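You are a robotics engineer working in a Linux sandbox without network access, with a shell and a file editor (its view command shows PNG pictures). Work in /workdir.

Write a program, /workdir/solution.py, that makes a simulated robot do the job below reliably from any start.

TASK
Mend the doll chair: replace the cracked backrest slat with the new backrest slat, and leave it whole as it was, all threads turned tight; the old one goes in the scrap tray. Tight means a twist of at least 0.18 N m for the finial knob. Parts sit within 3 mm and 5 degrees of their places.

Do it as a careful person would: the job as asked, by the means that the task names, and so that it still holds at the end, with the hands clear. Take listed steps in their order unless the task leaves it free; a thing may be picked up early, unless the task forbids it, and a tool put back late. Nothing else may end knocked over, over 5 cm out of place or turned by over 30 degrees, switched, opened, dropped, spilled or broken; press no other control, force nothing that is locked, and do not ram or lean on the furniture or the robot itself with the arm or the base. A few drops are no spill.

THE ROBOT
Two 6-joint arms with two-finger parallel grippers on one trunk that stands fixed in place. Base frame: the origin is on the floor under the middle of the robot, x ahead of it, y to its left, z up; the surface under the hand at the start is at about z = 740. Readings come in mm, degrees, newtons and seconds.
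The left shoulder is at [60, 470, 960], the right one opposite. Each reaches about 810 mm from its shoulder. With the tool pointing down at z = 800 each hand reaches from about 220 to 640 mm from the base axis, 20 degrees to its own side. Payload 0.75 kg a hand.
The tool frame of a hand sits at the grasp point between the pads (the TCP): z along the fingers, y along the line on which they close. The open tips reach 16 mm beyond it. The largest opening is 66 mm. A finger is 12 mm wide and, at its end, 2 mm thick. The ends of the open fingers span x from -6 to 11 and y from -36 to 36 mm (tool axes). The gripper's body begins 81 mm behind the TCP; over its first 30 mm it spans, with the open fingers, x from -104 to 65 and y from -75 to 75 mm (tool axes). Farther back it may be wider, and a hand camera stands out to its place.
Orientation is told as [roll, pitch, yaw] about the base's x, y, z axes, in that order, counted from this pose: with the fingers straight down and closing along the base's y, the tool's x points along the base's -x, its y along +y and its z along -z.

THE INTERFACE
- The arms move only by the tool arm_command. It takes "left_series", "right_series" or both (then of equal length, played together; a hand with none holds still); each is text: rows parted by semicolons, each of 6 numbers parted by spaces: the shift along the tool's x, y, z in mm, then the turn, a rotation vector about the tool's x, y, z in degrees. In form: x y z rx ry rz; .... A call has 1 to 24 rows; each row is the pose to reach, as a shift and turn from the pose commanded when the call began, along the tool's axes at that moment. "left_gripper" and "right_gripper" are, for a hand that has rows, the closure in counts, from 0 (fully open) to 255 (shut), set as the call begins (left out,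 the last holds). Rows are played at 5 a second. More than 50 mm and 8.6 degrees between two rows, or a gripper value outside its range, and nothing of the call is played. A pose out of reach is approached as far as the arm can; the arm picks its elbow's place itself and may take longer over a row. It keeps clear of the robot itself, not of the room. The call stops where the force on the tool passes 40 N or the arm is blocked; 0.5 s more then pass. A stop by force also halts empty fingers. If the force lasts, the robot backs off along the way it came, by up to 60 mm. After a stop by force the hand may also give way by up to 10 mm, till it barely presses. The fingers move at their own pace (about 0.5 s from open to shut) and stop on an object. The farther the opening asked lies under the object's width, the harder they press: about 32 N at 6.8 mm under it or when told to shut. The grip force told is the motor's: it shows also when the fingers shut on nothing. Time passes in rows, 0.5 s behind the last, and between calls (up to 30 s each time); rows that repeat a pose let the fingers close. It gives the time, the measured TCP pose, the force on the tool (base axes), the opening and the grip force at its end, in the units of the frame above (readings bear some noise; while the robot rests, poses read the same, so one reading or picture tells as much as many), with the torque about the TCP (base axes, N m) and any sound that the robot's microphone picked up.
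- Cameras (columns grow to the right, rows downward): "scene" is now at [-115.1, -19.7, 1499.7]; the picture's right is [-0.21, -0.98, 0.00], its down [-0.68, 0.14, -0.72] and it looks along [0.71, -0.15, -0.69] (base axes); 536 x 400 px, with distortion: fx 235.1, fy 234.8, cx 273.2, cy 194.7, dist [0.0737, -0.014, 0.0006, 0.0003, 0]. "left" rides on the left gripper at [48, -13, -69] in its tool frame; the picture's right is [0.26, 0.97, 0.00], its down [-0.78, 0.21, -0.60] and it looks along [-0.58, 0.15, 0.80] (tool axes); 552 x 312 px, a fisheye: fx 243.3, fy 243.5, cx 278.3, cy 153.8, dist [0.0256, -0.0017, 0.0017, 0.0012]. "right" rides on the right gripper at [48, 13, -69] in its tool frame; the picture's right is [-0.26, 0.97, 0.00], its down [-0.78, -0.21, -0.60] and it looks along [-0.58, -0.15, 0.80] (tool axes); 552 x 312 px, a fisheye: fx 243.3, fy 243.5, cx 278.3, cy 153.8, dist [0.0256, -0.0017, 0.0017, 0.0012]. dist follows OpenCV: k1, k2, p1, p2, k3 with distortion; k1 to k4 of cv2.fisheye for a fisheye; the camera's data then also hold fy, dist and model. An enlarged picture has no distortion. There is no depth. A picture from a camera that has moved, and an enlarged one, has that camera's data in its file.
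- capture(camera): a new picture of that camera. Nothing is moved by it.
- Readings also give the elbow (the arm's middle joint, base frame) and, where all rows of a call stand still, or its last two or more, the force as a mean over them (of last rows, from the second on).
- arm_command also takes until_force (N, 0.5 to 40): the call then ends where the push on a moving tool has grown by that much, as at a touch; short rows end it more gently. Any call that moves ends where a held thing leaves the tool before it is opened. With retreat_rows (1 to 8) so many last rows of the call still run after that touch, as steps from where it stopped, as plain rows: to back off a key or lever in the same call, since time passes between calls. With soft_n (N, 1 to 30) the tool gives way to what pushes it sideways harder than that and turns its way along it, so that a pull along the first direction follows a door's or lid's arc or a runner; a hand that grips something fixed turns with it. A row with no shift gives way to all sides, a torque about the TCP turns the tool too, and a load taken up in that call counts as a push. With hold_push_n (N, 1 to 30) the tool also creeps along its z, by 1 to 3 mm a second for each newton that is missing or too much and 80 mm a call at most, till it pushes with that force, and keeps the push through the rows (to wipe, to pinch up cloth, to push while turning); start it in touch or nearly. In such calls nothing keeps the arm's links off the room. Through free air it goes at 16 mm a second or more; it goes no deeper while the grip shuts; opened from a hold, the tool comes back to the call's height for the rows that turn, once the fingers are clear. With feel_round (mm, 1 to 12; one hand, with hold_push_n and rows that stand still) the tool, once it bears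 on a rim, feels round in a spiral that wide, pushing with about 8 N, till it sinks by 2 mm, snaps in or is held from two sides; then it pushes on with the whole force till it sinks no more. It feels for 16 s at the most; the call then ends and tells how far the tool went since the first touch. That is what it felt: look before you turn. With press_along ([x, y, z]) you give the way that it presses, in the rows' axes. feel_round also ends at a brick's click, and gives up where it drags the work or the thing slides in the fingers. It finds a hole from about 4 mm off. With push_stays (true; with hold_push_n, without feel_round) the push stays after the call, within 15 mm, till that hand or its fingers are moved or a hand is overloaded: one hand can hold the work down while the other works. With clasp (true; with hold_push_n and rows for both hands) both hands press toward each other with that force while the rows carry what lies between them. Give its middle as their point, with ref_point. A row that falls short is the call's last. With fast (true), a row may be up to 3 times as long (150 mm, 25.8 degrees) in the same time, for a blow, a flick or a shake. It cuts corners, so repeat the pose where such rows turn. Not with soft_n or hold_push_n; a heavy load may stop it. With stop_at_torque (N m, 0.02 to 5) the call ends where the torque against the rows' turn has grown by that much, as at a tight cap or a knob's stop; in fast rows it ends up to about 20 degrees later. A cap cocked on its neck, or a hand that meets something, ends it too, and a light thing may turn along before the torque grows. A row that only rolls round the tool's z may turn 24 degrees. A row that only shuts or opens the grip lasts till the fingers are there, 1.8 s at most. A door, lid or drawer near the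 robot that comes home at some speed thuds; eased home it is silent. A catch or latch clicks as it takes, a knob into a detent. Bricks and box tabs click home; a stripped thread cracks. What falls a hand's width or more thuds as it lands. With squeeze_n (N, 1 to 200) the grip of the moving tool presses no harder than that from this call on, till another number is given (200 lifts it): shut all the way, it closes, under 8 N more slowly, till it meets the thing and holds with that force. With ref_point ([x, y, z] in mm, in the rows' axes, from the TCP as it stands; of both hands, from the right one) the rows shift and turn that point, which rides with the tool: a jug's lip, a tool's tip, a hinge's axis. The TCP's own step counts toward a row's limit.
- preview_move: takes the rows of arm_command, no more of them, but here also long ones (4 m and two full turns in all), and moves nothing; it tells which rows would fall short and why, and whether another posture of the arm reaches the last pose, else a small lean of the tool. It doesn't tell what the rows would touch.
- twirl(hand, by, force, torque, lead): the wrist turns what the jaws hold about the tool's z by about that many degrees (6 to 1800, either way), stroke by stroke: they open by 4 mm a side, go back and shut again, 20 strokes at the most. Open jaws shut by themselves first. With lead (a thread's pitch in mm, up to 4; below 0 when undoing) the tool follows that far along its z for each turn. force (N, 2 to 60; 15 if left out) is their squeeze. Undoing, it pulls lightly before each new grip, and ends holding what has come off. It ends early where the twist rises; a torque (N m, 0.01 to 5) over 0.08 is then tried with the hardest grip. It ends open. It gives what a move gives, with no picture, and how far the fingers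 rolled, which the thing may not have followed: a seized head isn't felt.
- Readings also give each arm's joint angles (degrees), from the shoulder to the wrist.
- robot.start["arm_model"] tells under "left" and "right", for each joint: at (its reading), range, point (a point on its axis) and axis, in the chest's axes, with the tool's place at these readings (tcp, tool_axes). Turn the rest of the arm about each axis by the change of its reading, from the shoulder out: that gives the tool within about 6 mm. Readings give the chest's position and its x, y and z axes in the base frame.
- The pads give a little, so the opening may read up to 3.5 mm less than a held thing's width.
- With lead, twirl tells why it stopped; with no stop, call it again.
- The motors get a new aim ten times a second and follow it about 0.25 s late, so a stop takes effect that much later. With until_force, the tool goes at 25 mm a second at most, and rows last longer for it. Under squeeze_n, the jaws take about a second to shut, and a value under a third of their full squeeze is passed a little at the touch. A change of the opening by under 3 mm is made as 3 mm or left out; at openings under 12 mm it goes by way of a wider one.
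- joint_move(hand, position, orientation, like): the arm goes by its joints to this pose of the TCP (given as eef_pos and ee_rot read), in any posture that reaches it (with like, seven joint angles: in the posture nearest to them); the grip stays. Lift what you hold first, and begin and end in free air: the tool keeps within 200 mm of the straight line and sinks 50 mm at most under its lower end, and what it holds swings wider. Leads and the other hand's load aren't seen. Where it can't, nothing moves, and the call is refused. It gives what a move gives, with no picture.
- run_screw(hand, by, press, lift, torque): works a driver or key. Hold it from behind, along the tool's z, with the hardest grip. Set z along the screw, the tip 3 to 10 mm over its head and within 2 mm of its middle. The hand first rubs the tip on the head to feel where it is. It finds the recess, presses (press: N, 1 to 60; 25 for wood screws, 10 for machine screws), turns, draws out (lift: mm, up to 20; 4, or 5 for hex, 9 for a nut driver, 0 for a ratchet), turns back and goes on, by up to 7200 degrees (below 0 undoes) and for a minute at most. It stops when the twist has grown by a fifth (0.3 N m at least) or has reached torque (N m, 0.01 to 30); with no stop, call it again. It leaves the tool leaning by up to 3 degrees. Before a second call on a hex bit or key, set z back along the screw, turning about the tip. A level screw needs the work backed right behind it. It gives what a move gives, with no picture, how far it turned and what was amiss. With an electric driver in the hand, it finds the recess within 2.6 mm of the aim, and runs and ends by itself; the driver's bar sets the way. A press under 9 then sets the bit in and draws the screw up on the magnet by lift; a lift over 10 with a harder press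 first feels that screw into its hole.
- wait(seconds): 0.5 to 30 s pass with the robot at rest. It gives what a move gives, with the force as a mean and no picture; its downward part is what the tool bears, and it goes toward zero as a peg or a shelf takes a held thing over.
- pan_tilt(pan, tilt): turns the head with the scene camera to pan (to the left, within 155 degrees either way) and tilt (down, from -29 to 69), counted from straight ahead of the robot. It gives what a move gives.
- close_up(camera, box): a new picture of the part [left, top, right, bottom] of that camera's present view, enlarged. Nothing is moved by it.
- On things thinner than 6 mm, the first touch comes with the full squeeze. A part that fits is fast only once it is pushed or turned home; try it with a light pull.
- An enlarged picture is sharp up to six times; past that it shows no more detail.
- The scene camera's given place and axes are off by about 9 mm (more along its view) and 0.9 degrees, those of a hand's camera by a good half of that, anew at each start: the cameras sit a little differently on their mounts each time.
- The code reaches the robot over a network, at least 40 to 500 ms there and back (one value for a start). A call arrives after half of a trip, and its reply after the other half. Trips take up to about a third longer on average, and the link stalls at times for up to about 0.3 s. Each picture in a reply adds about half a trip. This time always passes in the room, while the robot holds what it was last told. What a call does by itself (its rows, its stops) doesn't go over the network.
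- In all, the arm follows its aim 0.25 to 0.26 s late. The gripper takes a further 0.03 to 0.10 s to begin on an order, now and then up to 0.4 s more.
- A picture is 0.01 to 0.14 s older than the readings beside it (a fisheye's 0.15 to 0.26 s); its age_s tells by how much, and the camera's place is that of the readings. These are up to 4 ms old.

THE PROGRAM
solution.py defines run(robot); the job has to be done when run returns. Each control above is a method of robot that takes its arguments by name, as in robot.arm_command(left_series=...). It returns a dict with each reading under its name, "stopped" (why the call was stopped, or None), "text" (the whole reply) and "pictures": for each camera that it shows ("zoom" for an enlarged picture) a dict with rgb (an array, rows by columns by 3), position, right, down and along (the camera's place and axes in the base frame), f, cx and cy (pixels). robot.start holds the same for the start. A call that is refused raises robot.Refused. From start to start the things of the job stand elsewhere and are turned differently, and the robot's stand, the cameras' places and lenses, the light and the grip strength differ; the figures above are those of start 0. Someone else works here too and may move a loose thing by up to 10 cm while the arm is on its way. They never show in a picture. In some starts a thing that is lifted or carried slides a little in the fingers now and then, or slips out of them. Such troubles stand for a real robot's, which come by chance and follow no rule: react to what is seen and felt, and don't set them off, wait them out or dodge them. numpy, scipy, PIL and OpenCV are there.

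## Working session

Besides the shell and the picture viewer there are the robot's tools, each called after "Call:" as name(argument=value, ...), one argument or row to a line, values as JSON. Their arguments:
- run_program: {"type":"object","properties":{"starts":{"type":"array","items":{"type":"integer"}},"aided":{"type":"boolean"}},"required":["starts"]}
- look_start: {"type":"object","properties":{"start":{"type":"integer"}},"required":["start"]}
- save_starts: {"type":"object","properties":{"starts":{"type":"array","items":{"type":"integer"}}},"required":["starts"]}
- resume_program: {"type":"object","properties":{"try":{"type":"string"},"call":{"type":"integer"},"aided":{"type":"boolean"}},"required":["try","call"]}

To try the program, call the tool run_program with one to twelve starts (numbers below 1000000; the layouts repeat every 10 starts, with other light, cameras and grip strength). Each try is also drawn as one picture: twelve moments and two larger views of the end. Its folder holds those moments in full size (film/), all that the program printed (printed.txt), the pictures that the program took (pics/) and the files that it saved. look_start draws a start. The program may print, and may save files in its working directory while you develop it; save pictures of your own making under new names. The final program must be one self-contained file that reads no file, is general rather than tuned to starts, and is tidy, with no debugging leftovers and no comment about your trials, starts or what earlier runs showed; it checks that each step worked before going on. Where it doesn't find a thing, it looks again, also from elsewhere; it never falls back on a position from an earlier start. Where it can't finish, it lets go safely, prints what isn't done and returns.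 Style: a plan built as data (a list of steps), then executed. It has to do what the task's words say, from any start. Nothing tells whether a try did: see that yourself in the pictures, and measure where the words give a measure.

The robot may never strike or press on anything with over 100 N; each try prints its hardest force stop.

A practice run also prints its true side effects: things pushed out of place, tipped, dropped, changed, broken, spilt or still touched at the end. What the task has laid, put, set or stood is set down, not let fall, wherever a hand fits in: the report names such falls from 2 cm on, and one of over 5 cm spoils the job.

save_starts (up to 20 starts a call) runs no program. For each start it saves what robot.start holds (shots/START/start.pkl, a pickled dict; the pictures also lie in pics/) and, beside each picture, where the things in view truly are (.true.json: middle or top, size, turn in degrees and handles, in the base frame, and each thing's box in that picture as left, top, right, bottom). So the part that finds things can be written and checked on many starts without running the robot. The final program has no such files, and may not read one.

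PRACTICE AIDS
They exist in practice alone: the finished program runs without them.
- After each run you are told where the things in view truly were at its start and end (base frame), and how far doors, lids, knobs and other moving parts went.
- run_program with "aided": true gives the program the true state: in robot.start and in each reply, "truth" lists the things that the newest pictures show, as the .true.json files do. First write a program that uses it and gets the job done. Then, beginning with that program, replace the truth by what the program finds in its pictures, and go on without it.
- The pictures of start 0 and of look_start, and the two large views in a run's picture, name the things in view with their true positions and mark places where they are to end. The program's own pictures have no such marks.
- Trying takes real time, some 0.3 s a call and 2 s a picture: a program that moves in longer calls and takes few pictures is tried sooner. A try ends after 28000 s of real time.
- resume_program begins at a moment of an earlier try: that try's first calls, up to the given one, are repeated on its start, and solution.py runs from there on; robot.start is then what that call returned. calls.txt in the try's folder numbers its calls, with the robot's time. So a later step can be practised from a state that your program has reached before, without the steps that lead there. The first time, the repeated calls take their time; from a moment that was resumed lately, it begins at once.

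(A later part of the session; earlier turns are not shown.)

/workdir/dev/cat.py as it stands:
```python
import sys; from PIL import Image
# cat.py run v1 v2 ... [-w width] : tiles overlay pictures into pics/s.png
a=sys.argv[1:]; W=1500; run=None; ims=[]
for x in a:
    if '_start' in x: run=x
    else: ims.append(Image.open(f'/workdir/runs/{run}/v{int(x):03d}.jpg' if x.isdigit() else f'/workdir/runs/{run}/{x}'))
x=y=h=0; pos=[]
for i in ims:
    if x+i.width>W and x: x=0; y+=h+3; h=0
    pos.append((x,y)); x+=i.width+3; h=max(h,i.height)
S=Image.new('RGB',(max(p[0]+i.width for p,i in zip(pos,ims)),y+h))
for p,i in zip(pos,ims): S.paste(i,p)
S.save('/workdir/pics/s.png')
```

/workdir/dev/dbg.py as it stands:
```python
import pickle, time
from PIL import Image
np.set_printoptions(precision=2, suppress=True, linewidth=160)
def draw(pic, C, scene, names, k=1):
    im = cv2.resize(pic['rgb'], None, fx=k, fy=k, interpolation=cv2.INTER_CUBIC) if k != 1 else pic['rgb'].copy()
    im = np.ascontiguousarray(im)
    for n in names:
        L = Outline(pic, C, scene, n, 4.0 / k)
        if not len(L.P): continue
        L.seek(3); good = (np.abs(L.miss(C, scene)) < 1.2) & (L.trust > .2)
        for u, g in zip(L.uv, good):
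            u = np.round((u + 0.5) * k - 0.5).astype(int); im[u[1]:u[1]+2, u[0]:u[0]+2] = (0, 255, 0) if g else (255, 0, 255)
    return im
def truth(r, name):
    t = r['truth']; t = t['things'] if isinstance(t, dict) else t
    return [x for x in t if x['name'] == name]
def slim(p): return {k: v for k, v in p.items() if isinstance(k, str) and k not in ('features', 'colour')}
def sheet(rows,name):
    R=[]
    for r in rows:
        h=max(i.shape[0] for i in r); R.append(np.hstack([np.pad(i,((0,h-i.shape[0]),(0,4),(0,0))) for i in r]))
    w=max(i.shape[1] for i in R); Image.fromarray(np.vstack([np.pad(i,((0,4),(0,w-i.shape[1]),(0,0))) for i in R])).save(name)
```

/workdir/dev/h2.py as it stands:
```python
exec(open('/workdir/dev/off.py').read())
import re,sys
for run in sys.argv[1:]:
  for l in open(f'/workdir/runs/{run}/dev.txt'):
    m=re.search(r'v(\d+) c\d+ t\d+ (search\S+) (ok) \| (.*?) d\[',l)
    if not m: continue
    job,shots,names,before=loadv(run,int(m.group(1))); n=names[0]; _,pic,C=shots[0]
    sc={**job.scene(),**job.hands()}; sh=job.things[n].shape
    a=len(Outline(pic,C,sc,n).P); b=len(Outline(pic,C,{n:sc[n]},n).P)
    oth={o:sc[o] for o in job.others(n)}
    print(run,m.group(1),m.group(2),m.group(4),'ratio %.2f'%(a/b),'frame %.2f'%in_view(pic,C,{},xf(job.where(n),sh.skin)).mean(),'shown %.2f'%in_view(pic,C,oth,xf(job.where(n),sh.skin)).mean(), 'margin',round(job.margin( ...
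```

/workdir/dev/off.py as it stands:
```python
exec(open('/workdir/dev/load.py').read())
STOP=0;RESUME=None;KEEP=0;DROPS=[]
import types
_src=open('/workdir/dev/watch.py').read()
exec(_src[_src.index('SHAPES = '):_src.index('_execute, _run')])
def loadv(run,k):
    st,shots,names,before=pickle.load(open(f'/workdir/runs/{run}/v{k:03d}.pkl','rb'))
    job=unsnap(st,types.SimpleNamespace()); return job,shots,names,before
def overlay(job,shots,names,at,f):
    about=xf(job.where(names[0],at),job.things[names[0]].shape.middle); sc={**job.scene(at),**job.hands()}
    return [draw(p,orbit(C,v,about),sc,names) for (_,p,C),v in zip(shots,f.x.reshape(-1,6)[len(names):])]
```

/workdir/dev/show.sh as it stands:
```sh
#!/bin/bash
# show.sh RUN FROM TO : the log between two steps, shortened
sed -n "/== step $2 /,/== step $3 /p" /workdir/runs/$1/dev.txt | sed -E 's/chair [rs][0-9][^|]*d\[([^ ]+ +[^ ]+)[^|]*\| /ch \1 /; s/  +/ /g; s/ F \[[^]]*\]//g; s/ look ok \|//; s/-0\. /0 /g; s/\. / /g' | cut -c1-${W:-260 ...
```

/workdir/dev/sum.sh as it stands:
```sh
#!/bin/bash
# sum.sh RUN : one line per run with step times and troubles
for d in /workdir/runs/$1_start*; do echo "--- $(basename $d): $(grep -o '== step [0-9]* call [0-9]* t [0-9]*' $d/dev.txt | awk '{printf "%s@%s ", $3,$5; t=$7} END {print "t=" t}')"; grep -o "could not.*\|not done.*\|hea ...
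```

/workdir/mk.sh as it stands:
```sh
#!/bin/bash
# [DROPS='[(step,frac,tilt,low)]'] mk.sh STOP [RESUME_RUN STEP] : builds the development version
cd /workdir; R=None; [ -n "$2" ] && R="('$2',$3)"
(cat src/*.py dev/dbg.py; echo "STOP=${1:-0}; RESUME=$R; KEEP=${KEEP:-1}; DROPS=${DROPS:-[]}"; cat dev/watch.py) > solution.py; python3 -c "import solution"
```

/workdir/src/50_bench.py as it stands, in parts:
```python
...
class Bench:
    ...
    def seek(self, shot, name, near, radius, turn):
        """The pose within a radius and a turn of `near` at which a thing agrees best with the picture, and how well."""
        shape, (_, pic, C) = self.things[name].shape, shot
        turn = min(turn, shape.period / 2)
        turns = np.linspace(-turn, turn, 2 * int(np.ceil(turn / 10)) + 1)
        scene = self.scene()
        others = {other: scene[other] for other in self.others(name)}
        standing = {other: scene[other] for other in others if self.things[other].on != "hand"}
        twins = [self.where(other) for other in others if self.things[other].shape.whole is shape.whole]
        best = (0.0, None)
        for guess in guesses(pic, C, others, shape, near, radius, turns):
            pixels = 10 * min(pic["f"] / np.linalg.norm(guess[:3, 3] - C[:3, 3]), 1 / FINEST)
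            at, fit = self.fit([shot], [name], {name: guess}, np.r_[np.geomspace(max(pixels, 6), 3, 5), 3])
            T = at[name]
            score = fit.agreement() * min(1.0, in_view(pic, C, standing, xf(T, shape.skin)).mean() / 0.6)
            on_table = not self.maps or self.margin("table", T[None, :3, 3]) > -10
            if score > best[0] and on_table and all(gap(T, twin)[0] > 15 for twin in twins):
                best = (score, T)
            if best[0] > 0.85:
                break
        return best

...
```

```bash
cd /workdir; python3 - <<'E'
import pickle
L=pickle.load(open('runs/032_start26/log.pkl','rb'))
for n,name,kw,r in L:
    if 428<=n<=436 or 458<=n<=466 or 259<=n<=266:
        print(n,name,len(kw.get('right_series','').split(';')),kw.get('right_gripper'),r.get('right_eef_pos'),r.get('right_ee_rot'),r.get('right_opening'),r.get('right_finger_force'),(r.get('stopped') or '')[:30])
E
python3 dev/cat.py 032_start26 31 33 35 38 39 41
```

```text
259 arm_command 10 None [343.1, -270.5, 755.3] [1.9, -2.1, -81.1] 48.5 0.1 
260 arm_command 3 255 [345.2, -269.9, 755.1] [2.4, -1.8, -81.1] 30.7 33.1 
261 arm_command 9 None [345.2, -270.7, 777.6] [2.5, -2.0, -81.4] 30.7 32.9 
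262 arm_command 22 None [397.8, -171.6, 1059.3] [-1.9, -5.0, -16.1] 30.7 33.1 
263 arm_command 22 None [371.2, -158.4, 1022.1] [85.7, -0.9, -11.8] 30.7 33.2 
264 close_up 1 None None None None None 
265 close_up 1 None None None None None 
266 close_up 1 None None None None None 
428 arm_command 10 None [533.9, -550.6, 797.8] [-3.5, 1.7, 32.0] 42.9 0.0 
429 arm_command 10 None [533.3, -553.1, 796.1] [-3.5, 2.6, 31.7] 42.9 0.1 
430 arm_command 10 None [534.6, -552.0, 762.0] [-3.5, 2.1, 32.0] 42.9 0.0 
431 arm_command 3 255 [534.2, -551.9, 761.3] [-3.5, 2.2, 32.0] 24.8 32.9 
432 arm_command 9 None [533.3, -550.8, 781.9] [-2.9, 2.3, 32.1] 24.8 32.6 
433 arm_command 24 None [535.1, -553.8, 961.7] [-3.7, 2.8, 30.2] 0.0 24.4 stopped in row 7 (right hand):
434 arm_command 3 201 [535.3, -553.6, 961.9] [-3.7, 2.7, 30.2] 13.9 0.0 
435 arm_command 3 None [535.7, -553.5, 962.0] [-3.8, 2.6, 30.2] 13.9 0.0 
436 arm_command 12 None [534.7, -552.7, 1061.0] [-3.9, 2.4, 28.7] 13.9 0.1 
458 arm_command 3 255 [491.0, -572.5, 765.6] [3.8, -2.0, -146.6] 24.8 33.0 
459 arm_command 9 None [490.5, -572.2, 785.4] [3.3, -2.1, -146.4] 24.8 32.9 
460 arm_command 24 None [377.5, -216.2, 1055.6] [6.0, -2.2, -114.4] 24.8 33.1 
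461 arm_command 5 None [321.1, -147.3, 1056.0] [6.2, -2.2, -106.1] 24.8 32.8 
462 arm_command 22 None [292.7, -136.5, 1014.3] [31.8, 85.0, -69.6] 24.8 33.5 
463 close_up 1 None None None None None 
464 close_up 1 None None None None None 
465 close_up 1 None None None None None 
466 close_up 1 None None None None None 
```

View /workdir/pics/s.png

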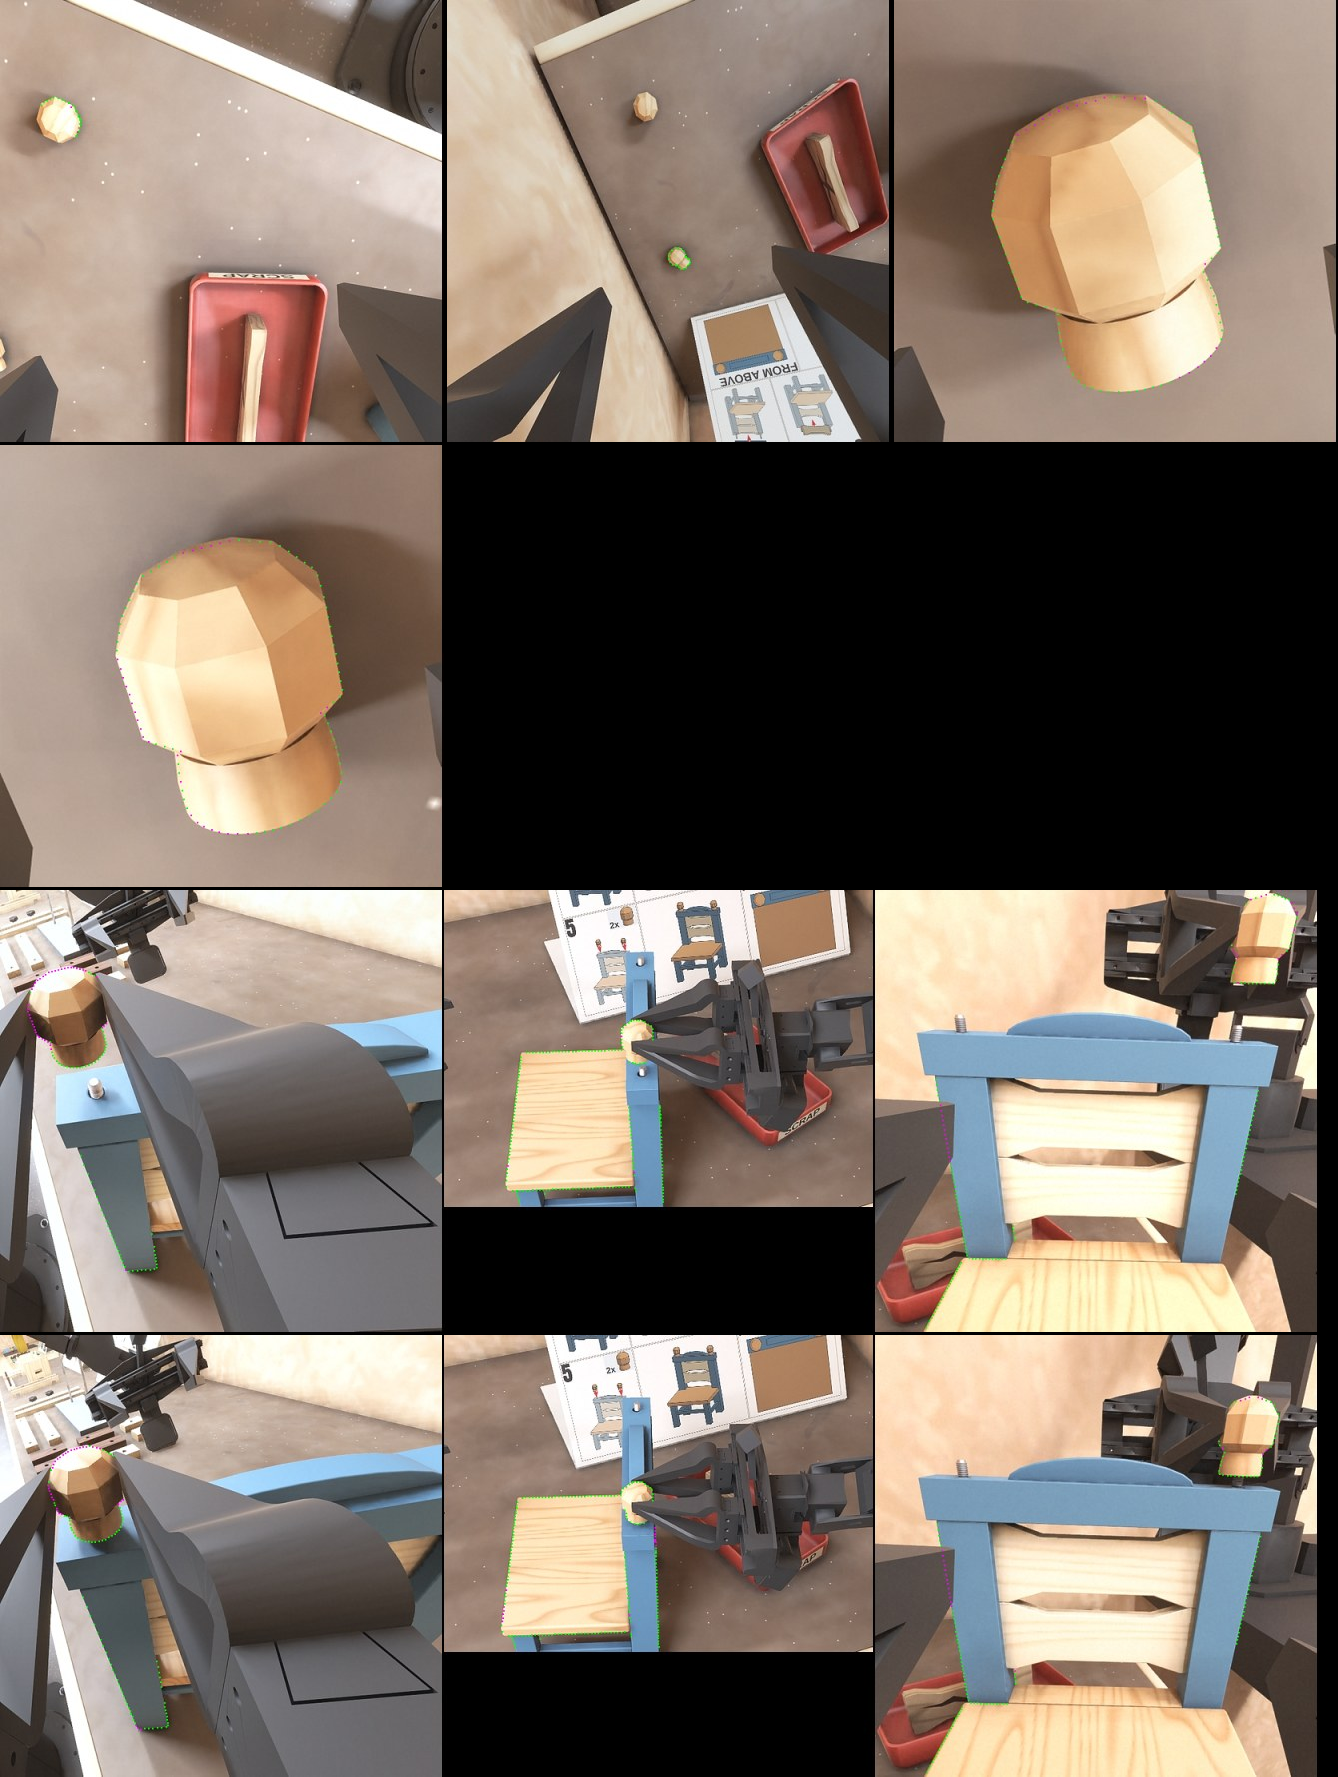

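```bash
cd /workdir; DROPS='[(14,0.1,-75,200)]' ./mk.sh 14 028_start26 11
```

```text
(no output)
```

Call:
resume_program(
  try="028_start26",
  call=225,
  aided=true,
)

```text
start 26: the program ran to its end; ended at 762 s after 105 calls; force stops 0; side effects: doll lower on the floor; picture: runs/033_start26/film.png
truly, at the start (base frame, mm): doll chair middle [360.0, -76.0, 864.0], turned -98.0 degrees; backrest slat middle [296.0, -308.0, 763.0], turned -70.0 degrees; backrest slat middle [423.0, -85.0, 937.0], turned -98.0 degrees; crest rail middle [423.0, -85.0, 977.0], turned -98.0 degrees; finial knob middle [434.0, -11.0, 998.0], turned -98.0 degrees; finial knob middle [413.0, -159.0, 998.0], turned -98.0 degrees; cracked backrest slat middle [423.0, -85.0, 891.0], turned -98.0 degrees; doll scrap top [481.0, -325.0, 744.0], turned -71.0 degrees; long spacer middle [346.0, 444.0, 750.0], turned 1.0 degrees; long spacer middle [348.0, 373.0, 750.0], turned -180.0 degrees
truly, at the end (base frame, mm): doll chair middle [413.0, -104.0, 864.0], turned 164.0 degrees; backrest slat middle [378.0, -379.0, 6.0], turned 154.0 degrees; backrest slat middle [516.0, -480.0, 763.0], turned 179.0 degrees; crest rail middle [514.0, -540.0, 756.0], turned 179.0 degrees; finial knob middle [334.0, -535.0, 757.0], turned 157.0 degrees; finial knob middle [396.0, -477.0, 757.0], turned 111.0 degrees; cracked backrest slat middle [483.0, -323.0, 767.0], turned -161.0 degrees; doll scrap top [481.0, -325.0, 744.0], turned -71.0 degrees; long spacer middle [348.0, 373.0, 750.0], turned -180.0 degrees; short spacer middle [322.0, 302.0, 750.0], turned 0.0 degrees; long spacer middle [346.0, 444.0, 750.0], turned 1.0 degrees; short spacer middle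 [414.0, 301.0, 750.0], turned 2.0 degrees; scrap tray middle [481.0, -325.0, 755.0], turned -71.0 degrees; long spacer middle [484.0, 372.0, 750.0], turned -1.0 degrees; long spacer middle [482.0, 443.0, 750.0], turned 179.0 degrees; short spacer middle [506.0, 302.0, 750.0], turned -1.0 degrees
steps 11
```

```bash
cd /workdir; dev/sum.sh 033; W=220 dev/show.sh 033_start26 13 14
```

```text
--- 033_start26: t=
STOP stopped in row 1 (right hand): the held thing left the tool; the comm
heard: thud
could not fit the new slat: the right arm was stopped: stopped in row 1 (right hand): the held thing left the tool; the commanded pose is no
heard: thud 
could not fit the new slat: the hand's camera does not recognise the new slat
could not fit the new slat: the hand's camera does not recognise the new slat
could not fit the new slat: the hand's camera does not recognise the new slat
```

```bash
cd /workdir; cut -c1-220 runs/033_start26/dev.txt; python3 - <<'E'
import pickle
L=pickle.load(open('runs/033_start26/log.pkl','rb'))
for n,name,kw,r in L[:36]:
    if name!='close_up': print(n,name,r.get('time'),len(kw.get('right_series','').split(';')),kw.get('right_gripper'),r.get('right_eef_pos'),r.get('right_ee_rot'),r.get('right_opening'),r.get('right_finger_force'),(r.get('stopped') or '')[:30], [(t['middle'] if 'middle' in t else '') for t in (r.get('truth') or {}).get('things',[]) if t['name']=='backrest slat'] if isinstance(r.get('truth'),dict) else '')
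E
```

```text
  v001 c227 t482 search15 ok | new slat r75/76 d[1.2 0.2 0.6 -0.  0.1 -0.2]
  v002 c230 t486 look ok | new slat r160/183 d[0.1 1.4 -0.4 0.2 -0.1 -0. ]
     settle 1 [-0.6  1.8  1.   0.6  0.  -0.3];     sink [-0.8  2.4  1.6  0.5  0.  -0.3] F [0.1, 0.1, 1.5]
   [call 236 t 503.6 STOP stopped in row 1 (right hand): the held thing left the tool; the commanded pose is now the measured one heard: thud, thud | stopped in row 1 (right hand): the held thing left the tool; the comma
could not fit the new slat: the right arm was stopped: stopped in row 1 (right hand): the held thing left the tool; the commanded pose is now the measured one
   [call 237 t 505.1   heard: thud ]
    sight left 0.83
  v003 c248 t524 look FAIL | chair r145/168,s190/214,l127/139 d[-0. -0.1 0.1 0.  0.2 0.1] | new slat r38/88,s1/25,l11/74 d[1.3 2. -2.9 0.5 -0.9 -0.3] rel[1.3  2. 125.1  0.5 -0.9 -0.3]
  v004 c250 t529 search15 FAIL | new slat d[-37.9 -20.5  0.  -0.  -0. -14. ]
  v005 c250 t529 search140 FAIL | new slat r26/74 d[111.9 -104.2  0.  -0.1  -0.1  88.7]
  v006 c252 t534 search380 FAIL | new slat s17/17 d[-122.  300.9  -0.   0.  -0.  175.2]
  v007 c254 t540 search260L FAIL | new slat r7/16 d[-118.1 111.3  0.   0.  -0.   2.9]
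  v008 c256 t545 search260 FAIL | new slat r24/25 d[-123.3 302.   0.1  0.   0.  -4.8]
  v009 c258 t551 search260 ok | new slat r49/58 d[118.9 -30.4  0.5  0.7  0.7 86.5]
  v010 c260 t558 search15 FAIL | new slat r62/70 d[31.2 -4.1 0.2 -1.3 -0.  0. ]
  v011 c260 t558 search140 FAIL | new slat r61/67 d[121.7 -4.2  0.2 -1.4 -0.  -0.1]
  v012 c262 t565 search380 FAIL | new slat s17/17 d[311.7 260.9 -0.3  0.  -0.  88.7]
  v013 c264 t571 search260L FAIL | new slat r11/14 d[118.5 294.6  -0.3  0.  -0. -160.9]
  v014 c266 t577 search260 FAIL | new slat r24/25 d[312.6 262.8 -0.2  0.1  0. -91.3]
  v015 c268 t583 search260 ok | new slat r47/53 d[87.8 0.5 0.2 0.8 0. -0. ]
could not fit the new slat: the hand's camera does not recognise the new slat
    sight left 0.83
  v016 c278 t608 search15 FAIL | new slat r62/70 d[31.6 -4.2 0.2 -1.3 -0.  0. ]
  v017 c278 t608 search140 FAIL | new slat r62/70 d[31.6 -4.2 0.2 -1.3 -0.  0. ]
  v018 c280 t614 search380 FAIL | new slat s17/17 d[220.6 260.6 -0.3  0.  -0.  88.7]
  v019 c282 t620 search260L FAIL | new slat r10/13 d[27.1 294.7  -0.3  0.  -0. -160.6]
  v020 c284 t626 search260 FAIL | new slat r24/25 d[221.4 262.4 -0.2  0.1  0. -91.2]
  v021 c286 t632 search260 ok | new slat r50/58 d[-77.1 -0.1  0.3  1.1  0.  0. ]
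  v022 c288 t640 search15 FAIL | new slat r65/75 d[-44.4  0.5  0.1 -1.1  0.  0. ]
  v023 c288 t640 search140 FAIL | new slat r56/63 d[132.4  0.1  0.1 -1.2  0.  -0.2]
  v024 c290 t647 search380 FAIL | new slat s17/17 d[-295.3 -260.5  -0.4  -0.  -0.  -91.3]
  v025 c292 t653 search260 FAIL | new slat r20/31 d[-296.3 -292.2  -0.4  -0.1  -0.1  89.4]
  v026 c294 t659 search260 FAIL | new slat r24/25 d[-296.3 -262.7  -0.3  -0.1  0.  88.7]
  v027 c296 t665 search260 ok | new slat r49/58 d[2.5  0.1  0.2 -0.  1.7 179.9]
could not fit the new slat: the hand's camera does not recognise the new slat
    sight left 0.83
  v028 c306 t689 search15 FAIL | new slat r61/69 d[42. -3.4 0.2 -1.3 0. -0. ]
  v029 c306 t689 search140 FAIL | new slat r63/70 d[112.  -3.5  0.2 -1.4 -0.  -0.1]
  v030 c308 t695 search380 FAIL | new slat s17/17 d[295.2 261.1 -0.3  0.  -0.  88.7]
  v031 c310 t702 search260 FAIL | new slat r22/31 d[296. 295.5 -0.4 -0.1  0.1 -90.4]
  v032 c312 t708 search260 FAIL | new slat r24/25 d[295.8 263.4 -0.2  0.  0. -91.1]
  v033 c314 t714 search260 ok | new slat r50/58 d[-13.5  0.2  0.3  1.1  0.  0. ]
  v034 c316 t721 search15 FAIL | new slat r62/70 d[30.8 -4.1 0.1 -1.3 -0.  0.1]
  v035 c316 t721 search140 FAIL | new slat r61/67 d[120.6 -4.1  0.1 -1.2  0.  -0.1]
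  v036 c318 t728 search380 FAIL | new slat s17/17 d[304.8 260.8 -0.4  0.  -0.  88.7]
  v037 c320 t734 search260 FAIL | new slat r23/32 d[305.1 295.2 -0.5 -0.1  0.1 -90.5]
  v038 c322 t740 search260 FAIL | new slat r25/25 d[306.1 262.8 -0.3  0.  -0. -91.3]
  v039 c324 t746 search260 ok | new slat r48/55 d[72.1 0.1 0.1 0.7 0. -0. ]
could not fit the new slat: the hand's camera does not recognise the new slat
left undone ['fit the new slat', 'put the sound slat back', 'put the rail back', 'put the right knob back', 'tighten the right knob', 'put the left knob back', 'tighten the left knob', 'put the chair back where it stood'
226 arm_command 481.7 22 None [310.5, -323.2, 1061.6] [-3.1, 15.6, 110.8] 28.7 0.0  
228 arm_command 483.8 4 144 [301.4, -304.6, 1058.9] [-2.9, 4.6, 111.0] 28.7 0.0  
229 arm_command 486.5 10 None [297.6, -298.9, 823.6] [-2.0, 2.8, 115.0] 28.7 0.0  
231 arm_command 489.8 10 None [296.5, -298.6, 819.1] [-1.8, 2.5, 114.8] 28.7 0.1  
232 arm_command 492.6 10 None [294.9, -296.5, 783.8] [-1.6, 2.1, 115.2] 28.7 0.0  
233 arm_command 494.2 3 255 [294.9, -296.0, 783.6] [-1.7, 2.0, 115.2] 10.9 33.2  
234 arm_command 496.7 9 None [297.3, -297.0, 807.9] [-1.9, 2.6, 115.3] 10.9 33.0  
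235 arm_command 502.3 24 None [387.1, -186.4, 1057.7] [-3.8, -3.7, 5.3] 10.9 33.3  
236 arm_command 503.6 5 None [388.0, -184.2, 1058.0] [-3.6, -3.8, 3.6] 0.0 26.6 stopped in row 1 (right hand): 
237 arm_command 505.1 3 201 [387.6, -184.6, 1058.0] [-3.7, -3.7, 3.5] 13.9 0.2  
238 arm_command 506.5 3 None [388.2, -184.6, 1058.1] [-3.7, -3.9, 3.6] 13.9 0.0  
239 arm_command 507.9 3 None [388.2, -184.6, 1058.2] [-3.7, -3.9, 3.6] 13.9 0.0  
240 arm_command 512.7 1 None [388.3, -184.5, 1058.5] [-3.7, -3.9, 3.6] 13.9 0.0  
241 arm_command 515.7 11 0 [372.3, -500.6, 1076.7] [-4.7, -0.9, -1.1] 66.0 0.1  
243 arm_command 520.5 1 None [372.2, -500.3, 1076.7] [-4.7, -0.9, -1.1] 66.0 0.0  
245 arm_command 524.3 12 None [378.2, -155.2, 1056.8] [-1.8, 6.0, -16.2] 66.0 0.0  
249 arm_command 528.9 5 None [362.1, -184.9, 1054.1] [-4.1, 7.0, 3.2] 66.0 0.0  
251 arm_command 533.6 11 None [372.5, -500.7, 1076.3] [-4.6, -0.9, -0.8] 66.0 0.1  
253 arm_command 539.7 3 None [399.1, -520.9, 1076.2] [-4.3, -0.3, -0.9] 66.0 0.1  
255 arm_command 545.4 6 None [390.2, -370.8, 1077.1] [-4.0, -2.6, -0.5] 66.0 0.1  
257 arm_command 551.1 6 None [335.3, -262.8, 1077.7] [-4.4, -2.7, 19.7] 66.0 0.1  
259 arm_command 558.4 14 None [261.8, -182.2, 1061.0] [-5.9, 13.0, 89.7] 66.0 0.1  
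261 arm_command 564.6 16 None [372.7, -498.8, 1076.1] [-4.3, -0.8, -0.7] 66.0 0.0  
```

View /workdir/runs/033_start26/film.png

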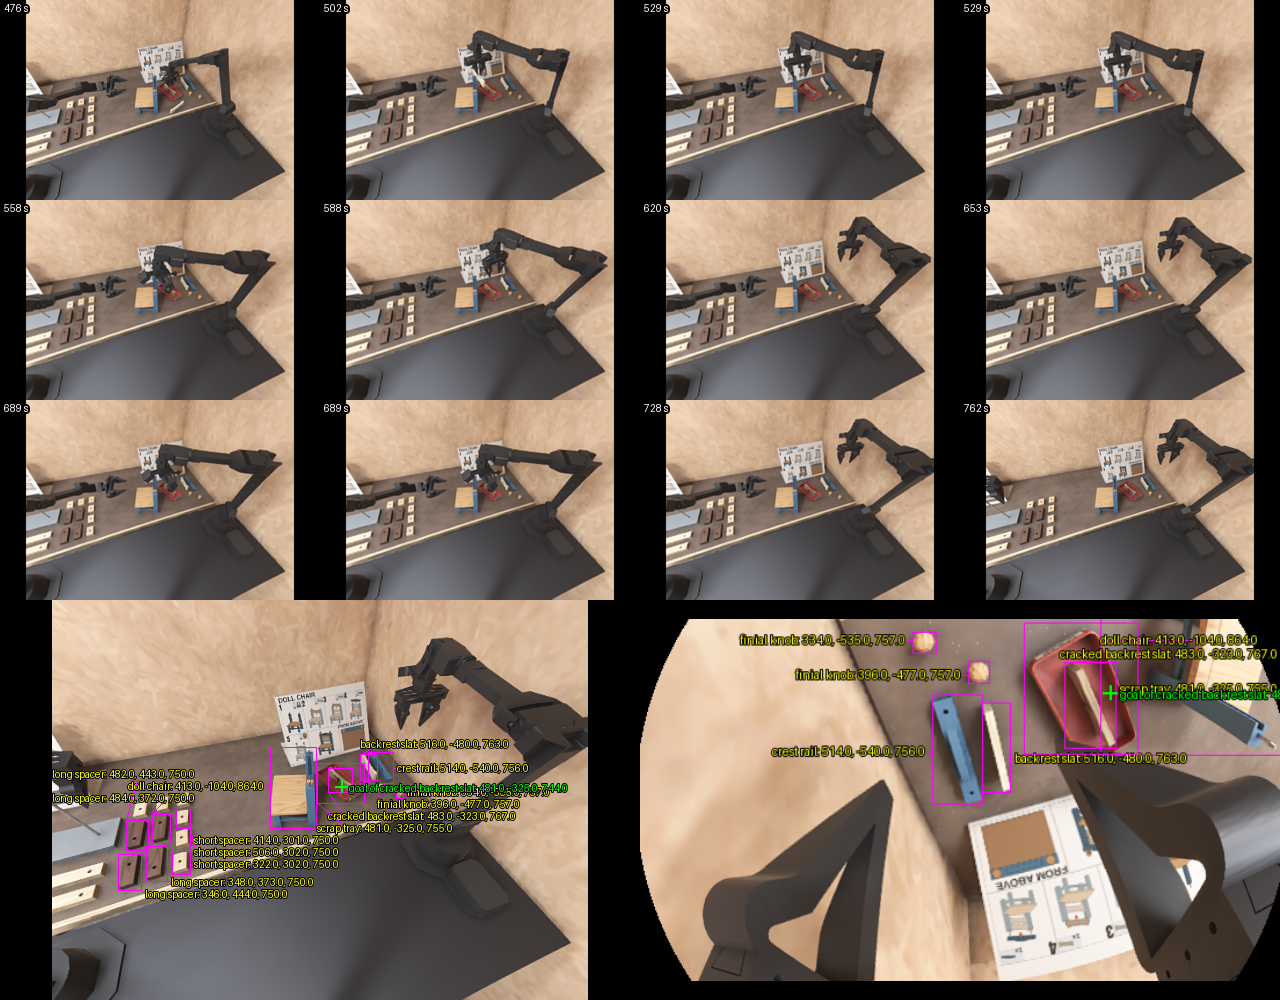

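```bash
cd /workdir; df -h . | tail -1; du -sh runs runs/028_start26; python3 dev/cat.py 033_start26 9 10; python3 dev/h2.py 033_start26; ./mk.sh 0
```

```text
/dev/vda        252G  6.3G   75G   8% /
4.9G	runs
033_start26 001 search15 new slat r75/76 ratio 1.00 frame 1.00 shown 1.00 margin 34
033_start26 009 search260 new slat r49/58 ratio 1.00 frame 1.00 shown 1.00 margin -7
033_start26 015 search260 new slat r47/53 ratio 1.00 frame 1.00 shown 1.00 margin -1
033_start26 021 search260 new slat r50/58 ratio 1.00 frame 1.00 shown 1.00 margin -6
033_start26 027 search260 new slat r49/58 ratio 1.00 frame 1.00 shown 1.00 margin -6
033_start26 033 search260 new slat r50/58 ratio 1.00 frame 1.00 shown 1.00 margin -6
033_start26 039 search260 new slat r48/55 ratio 1.00 frame 1.00 shown 1.00 margin -2
```

View /workdir/pics/s.png

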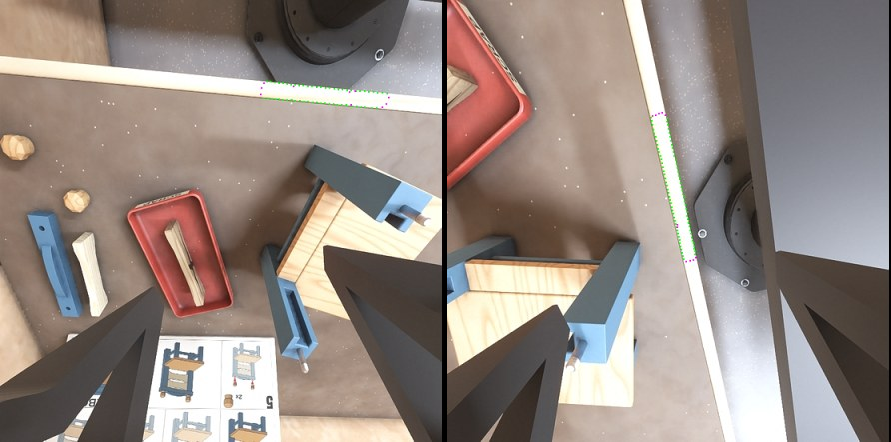

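```bash
cd /workdir; sed -i 's/self.margin("table", T\[None, :3, 3\]) > -10/self.margin("table", T[None, :3, 3]) > 0/' src/50_bench.py; grep -n 'on_table =' src/50_bench.py; ./mk.sh 0
```

```text
148:            on_table = not self.maps or self.margin("table", T[None, :3, 3]) > 0
```

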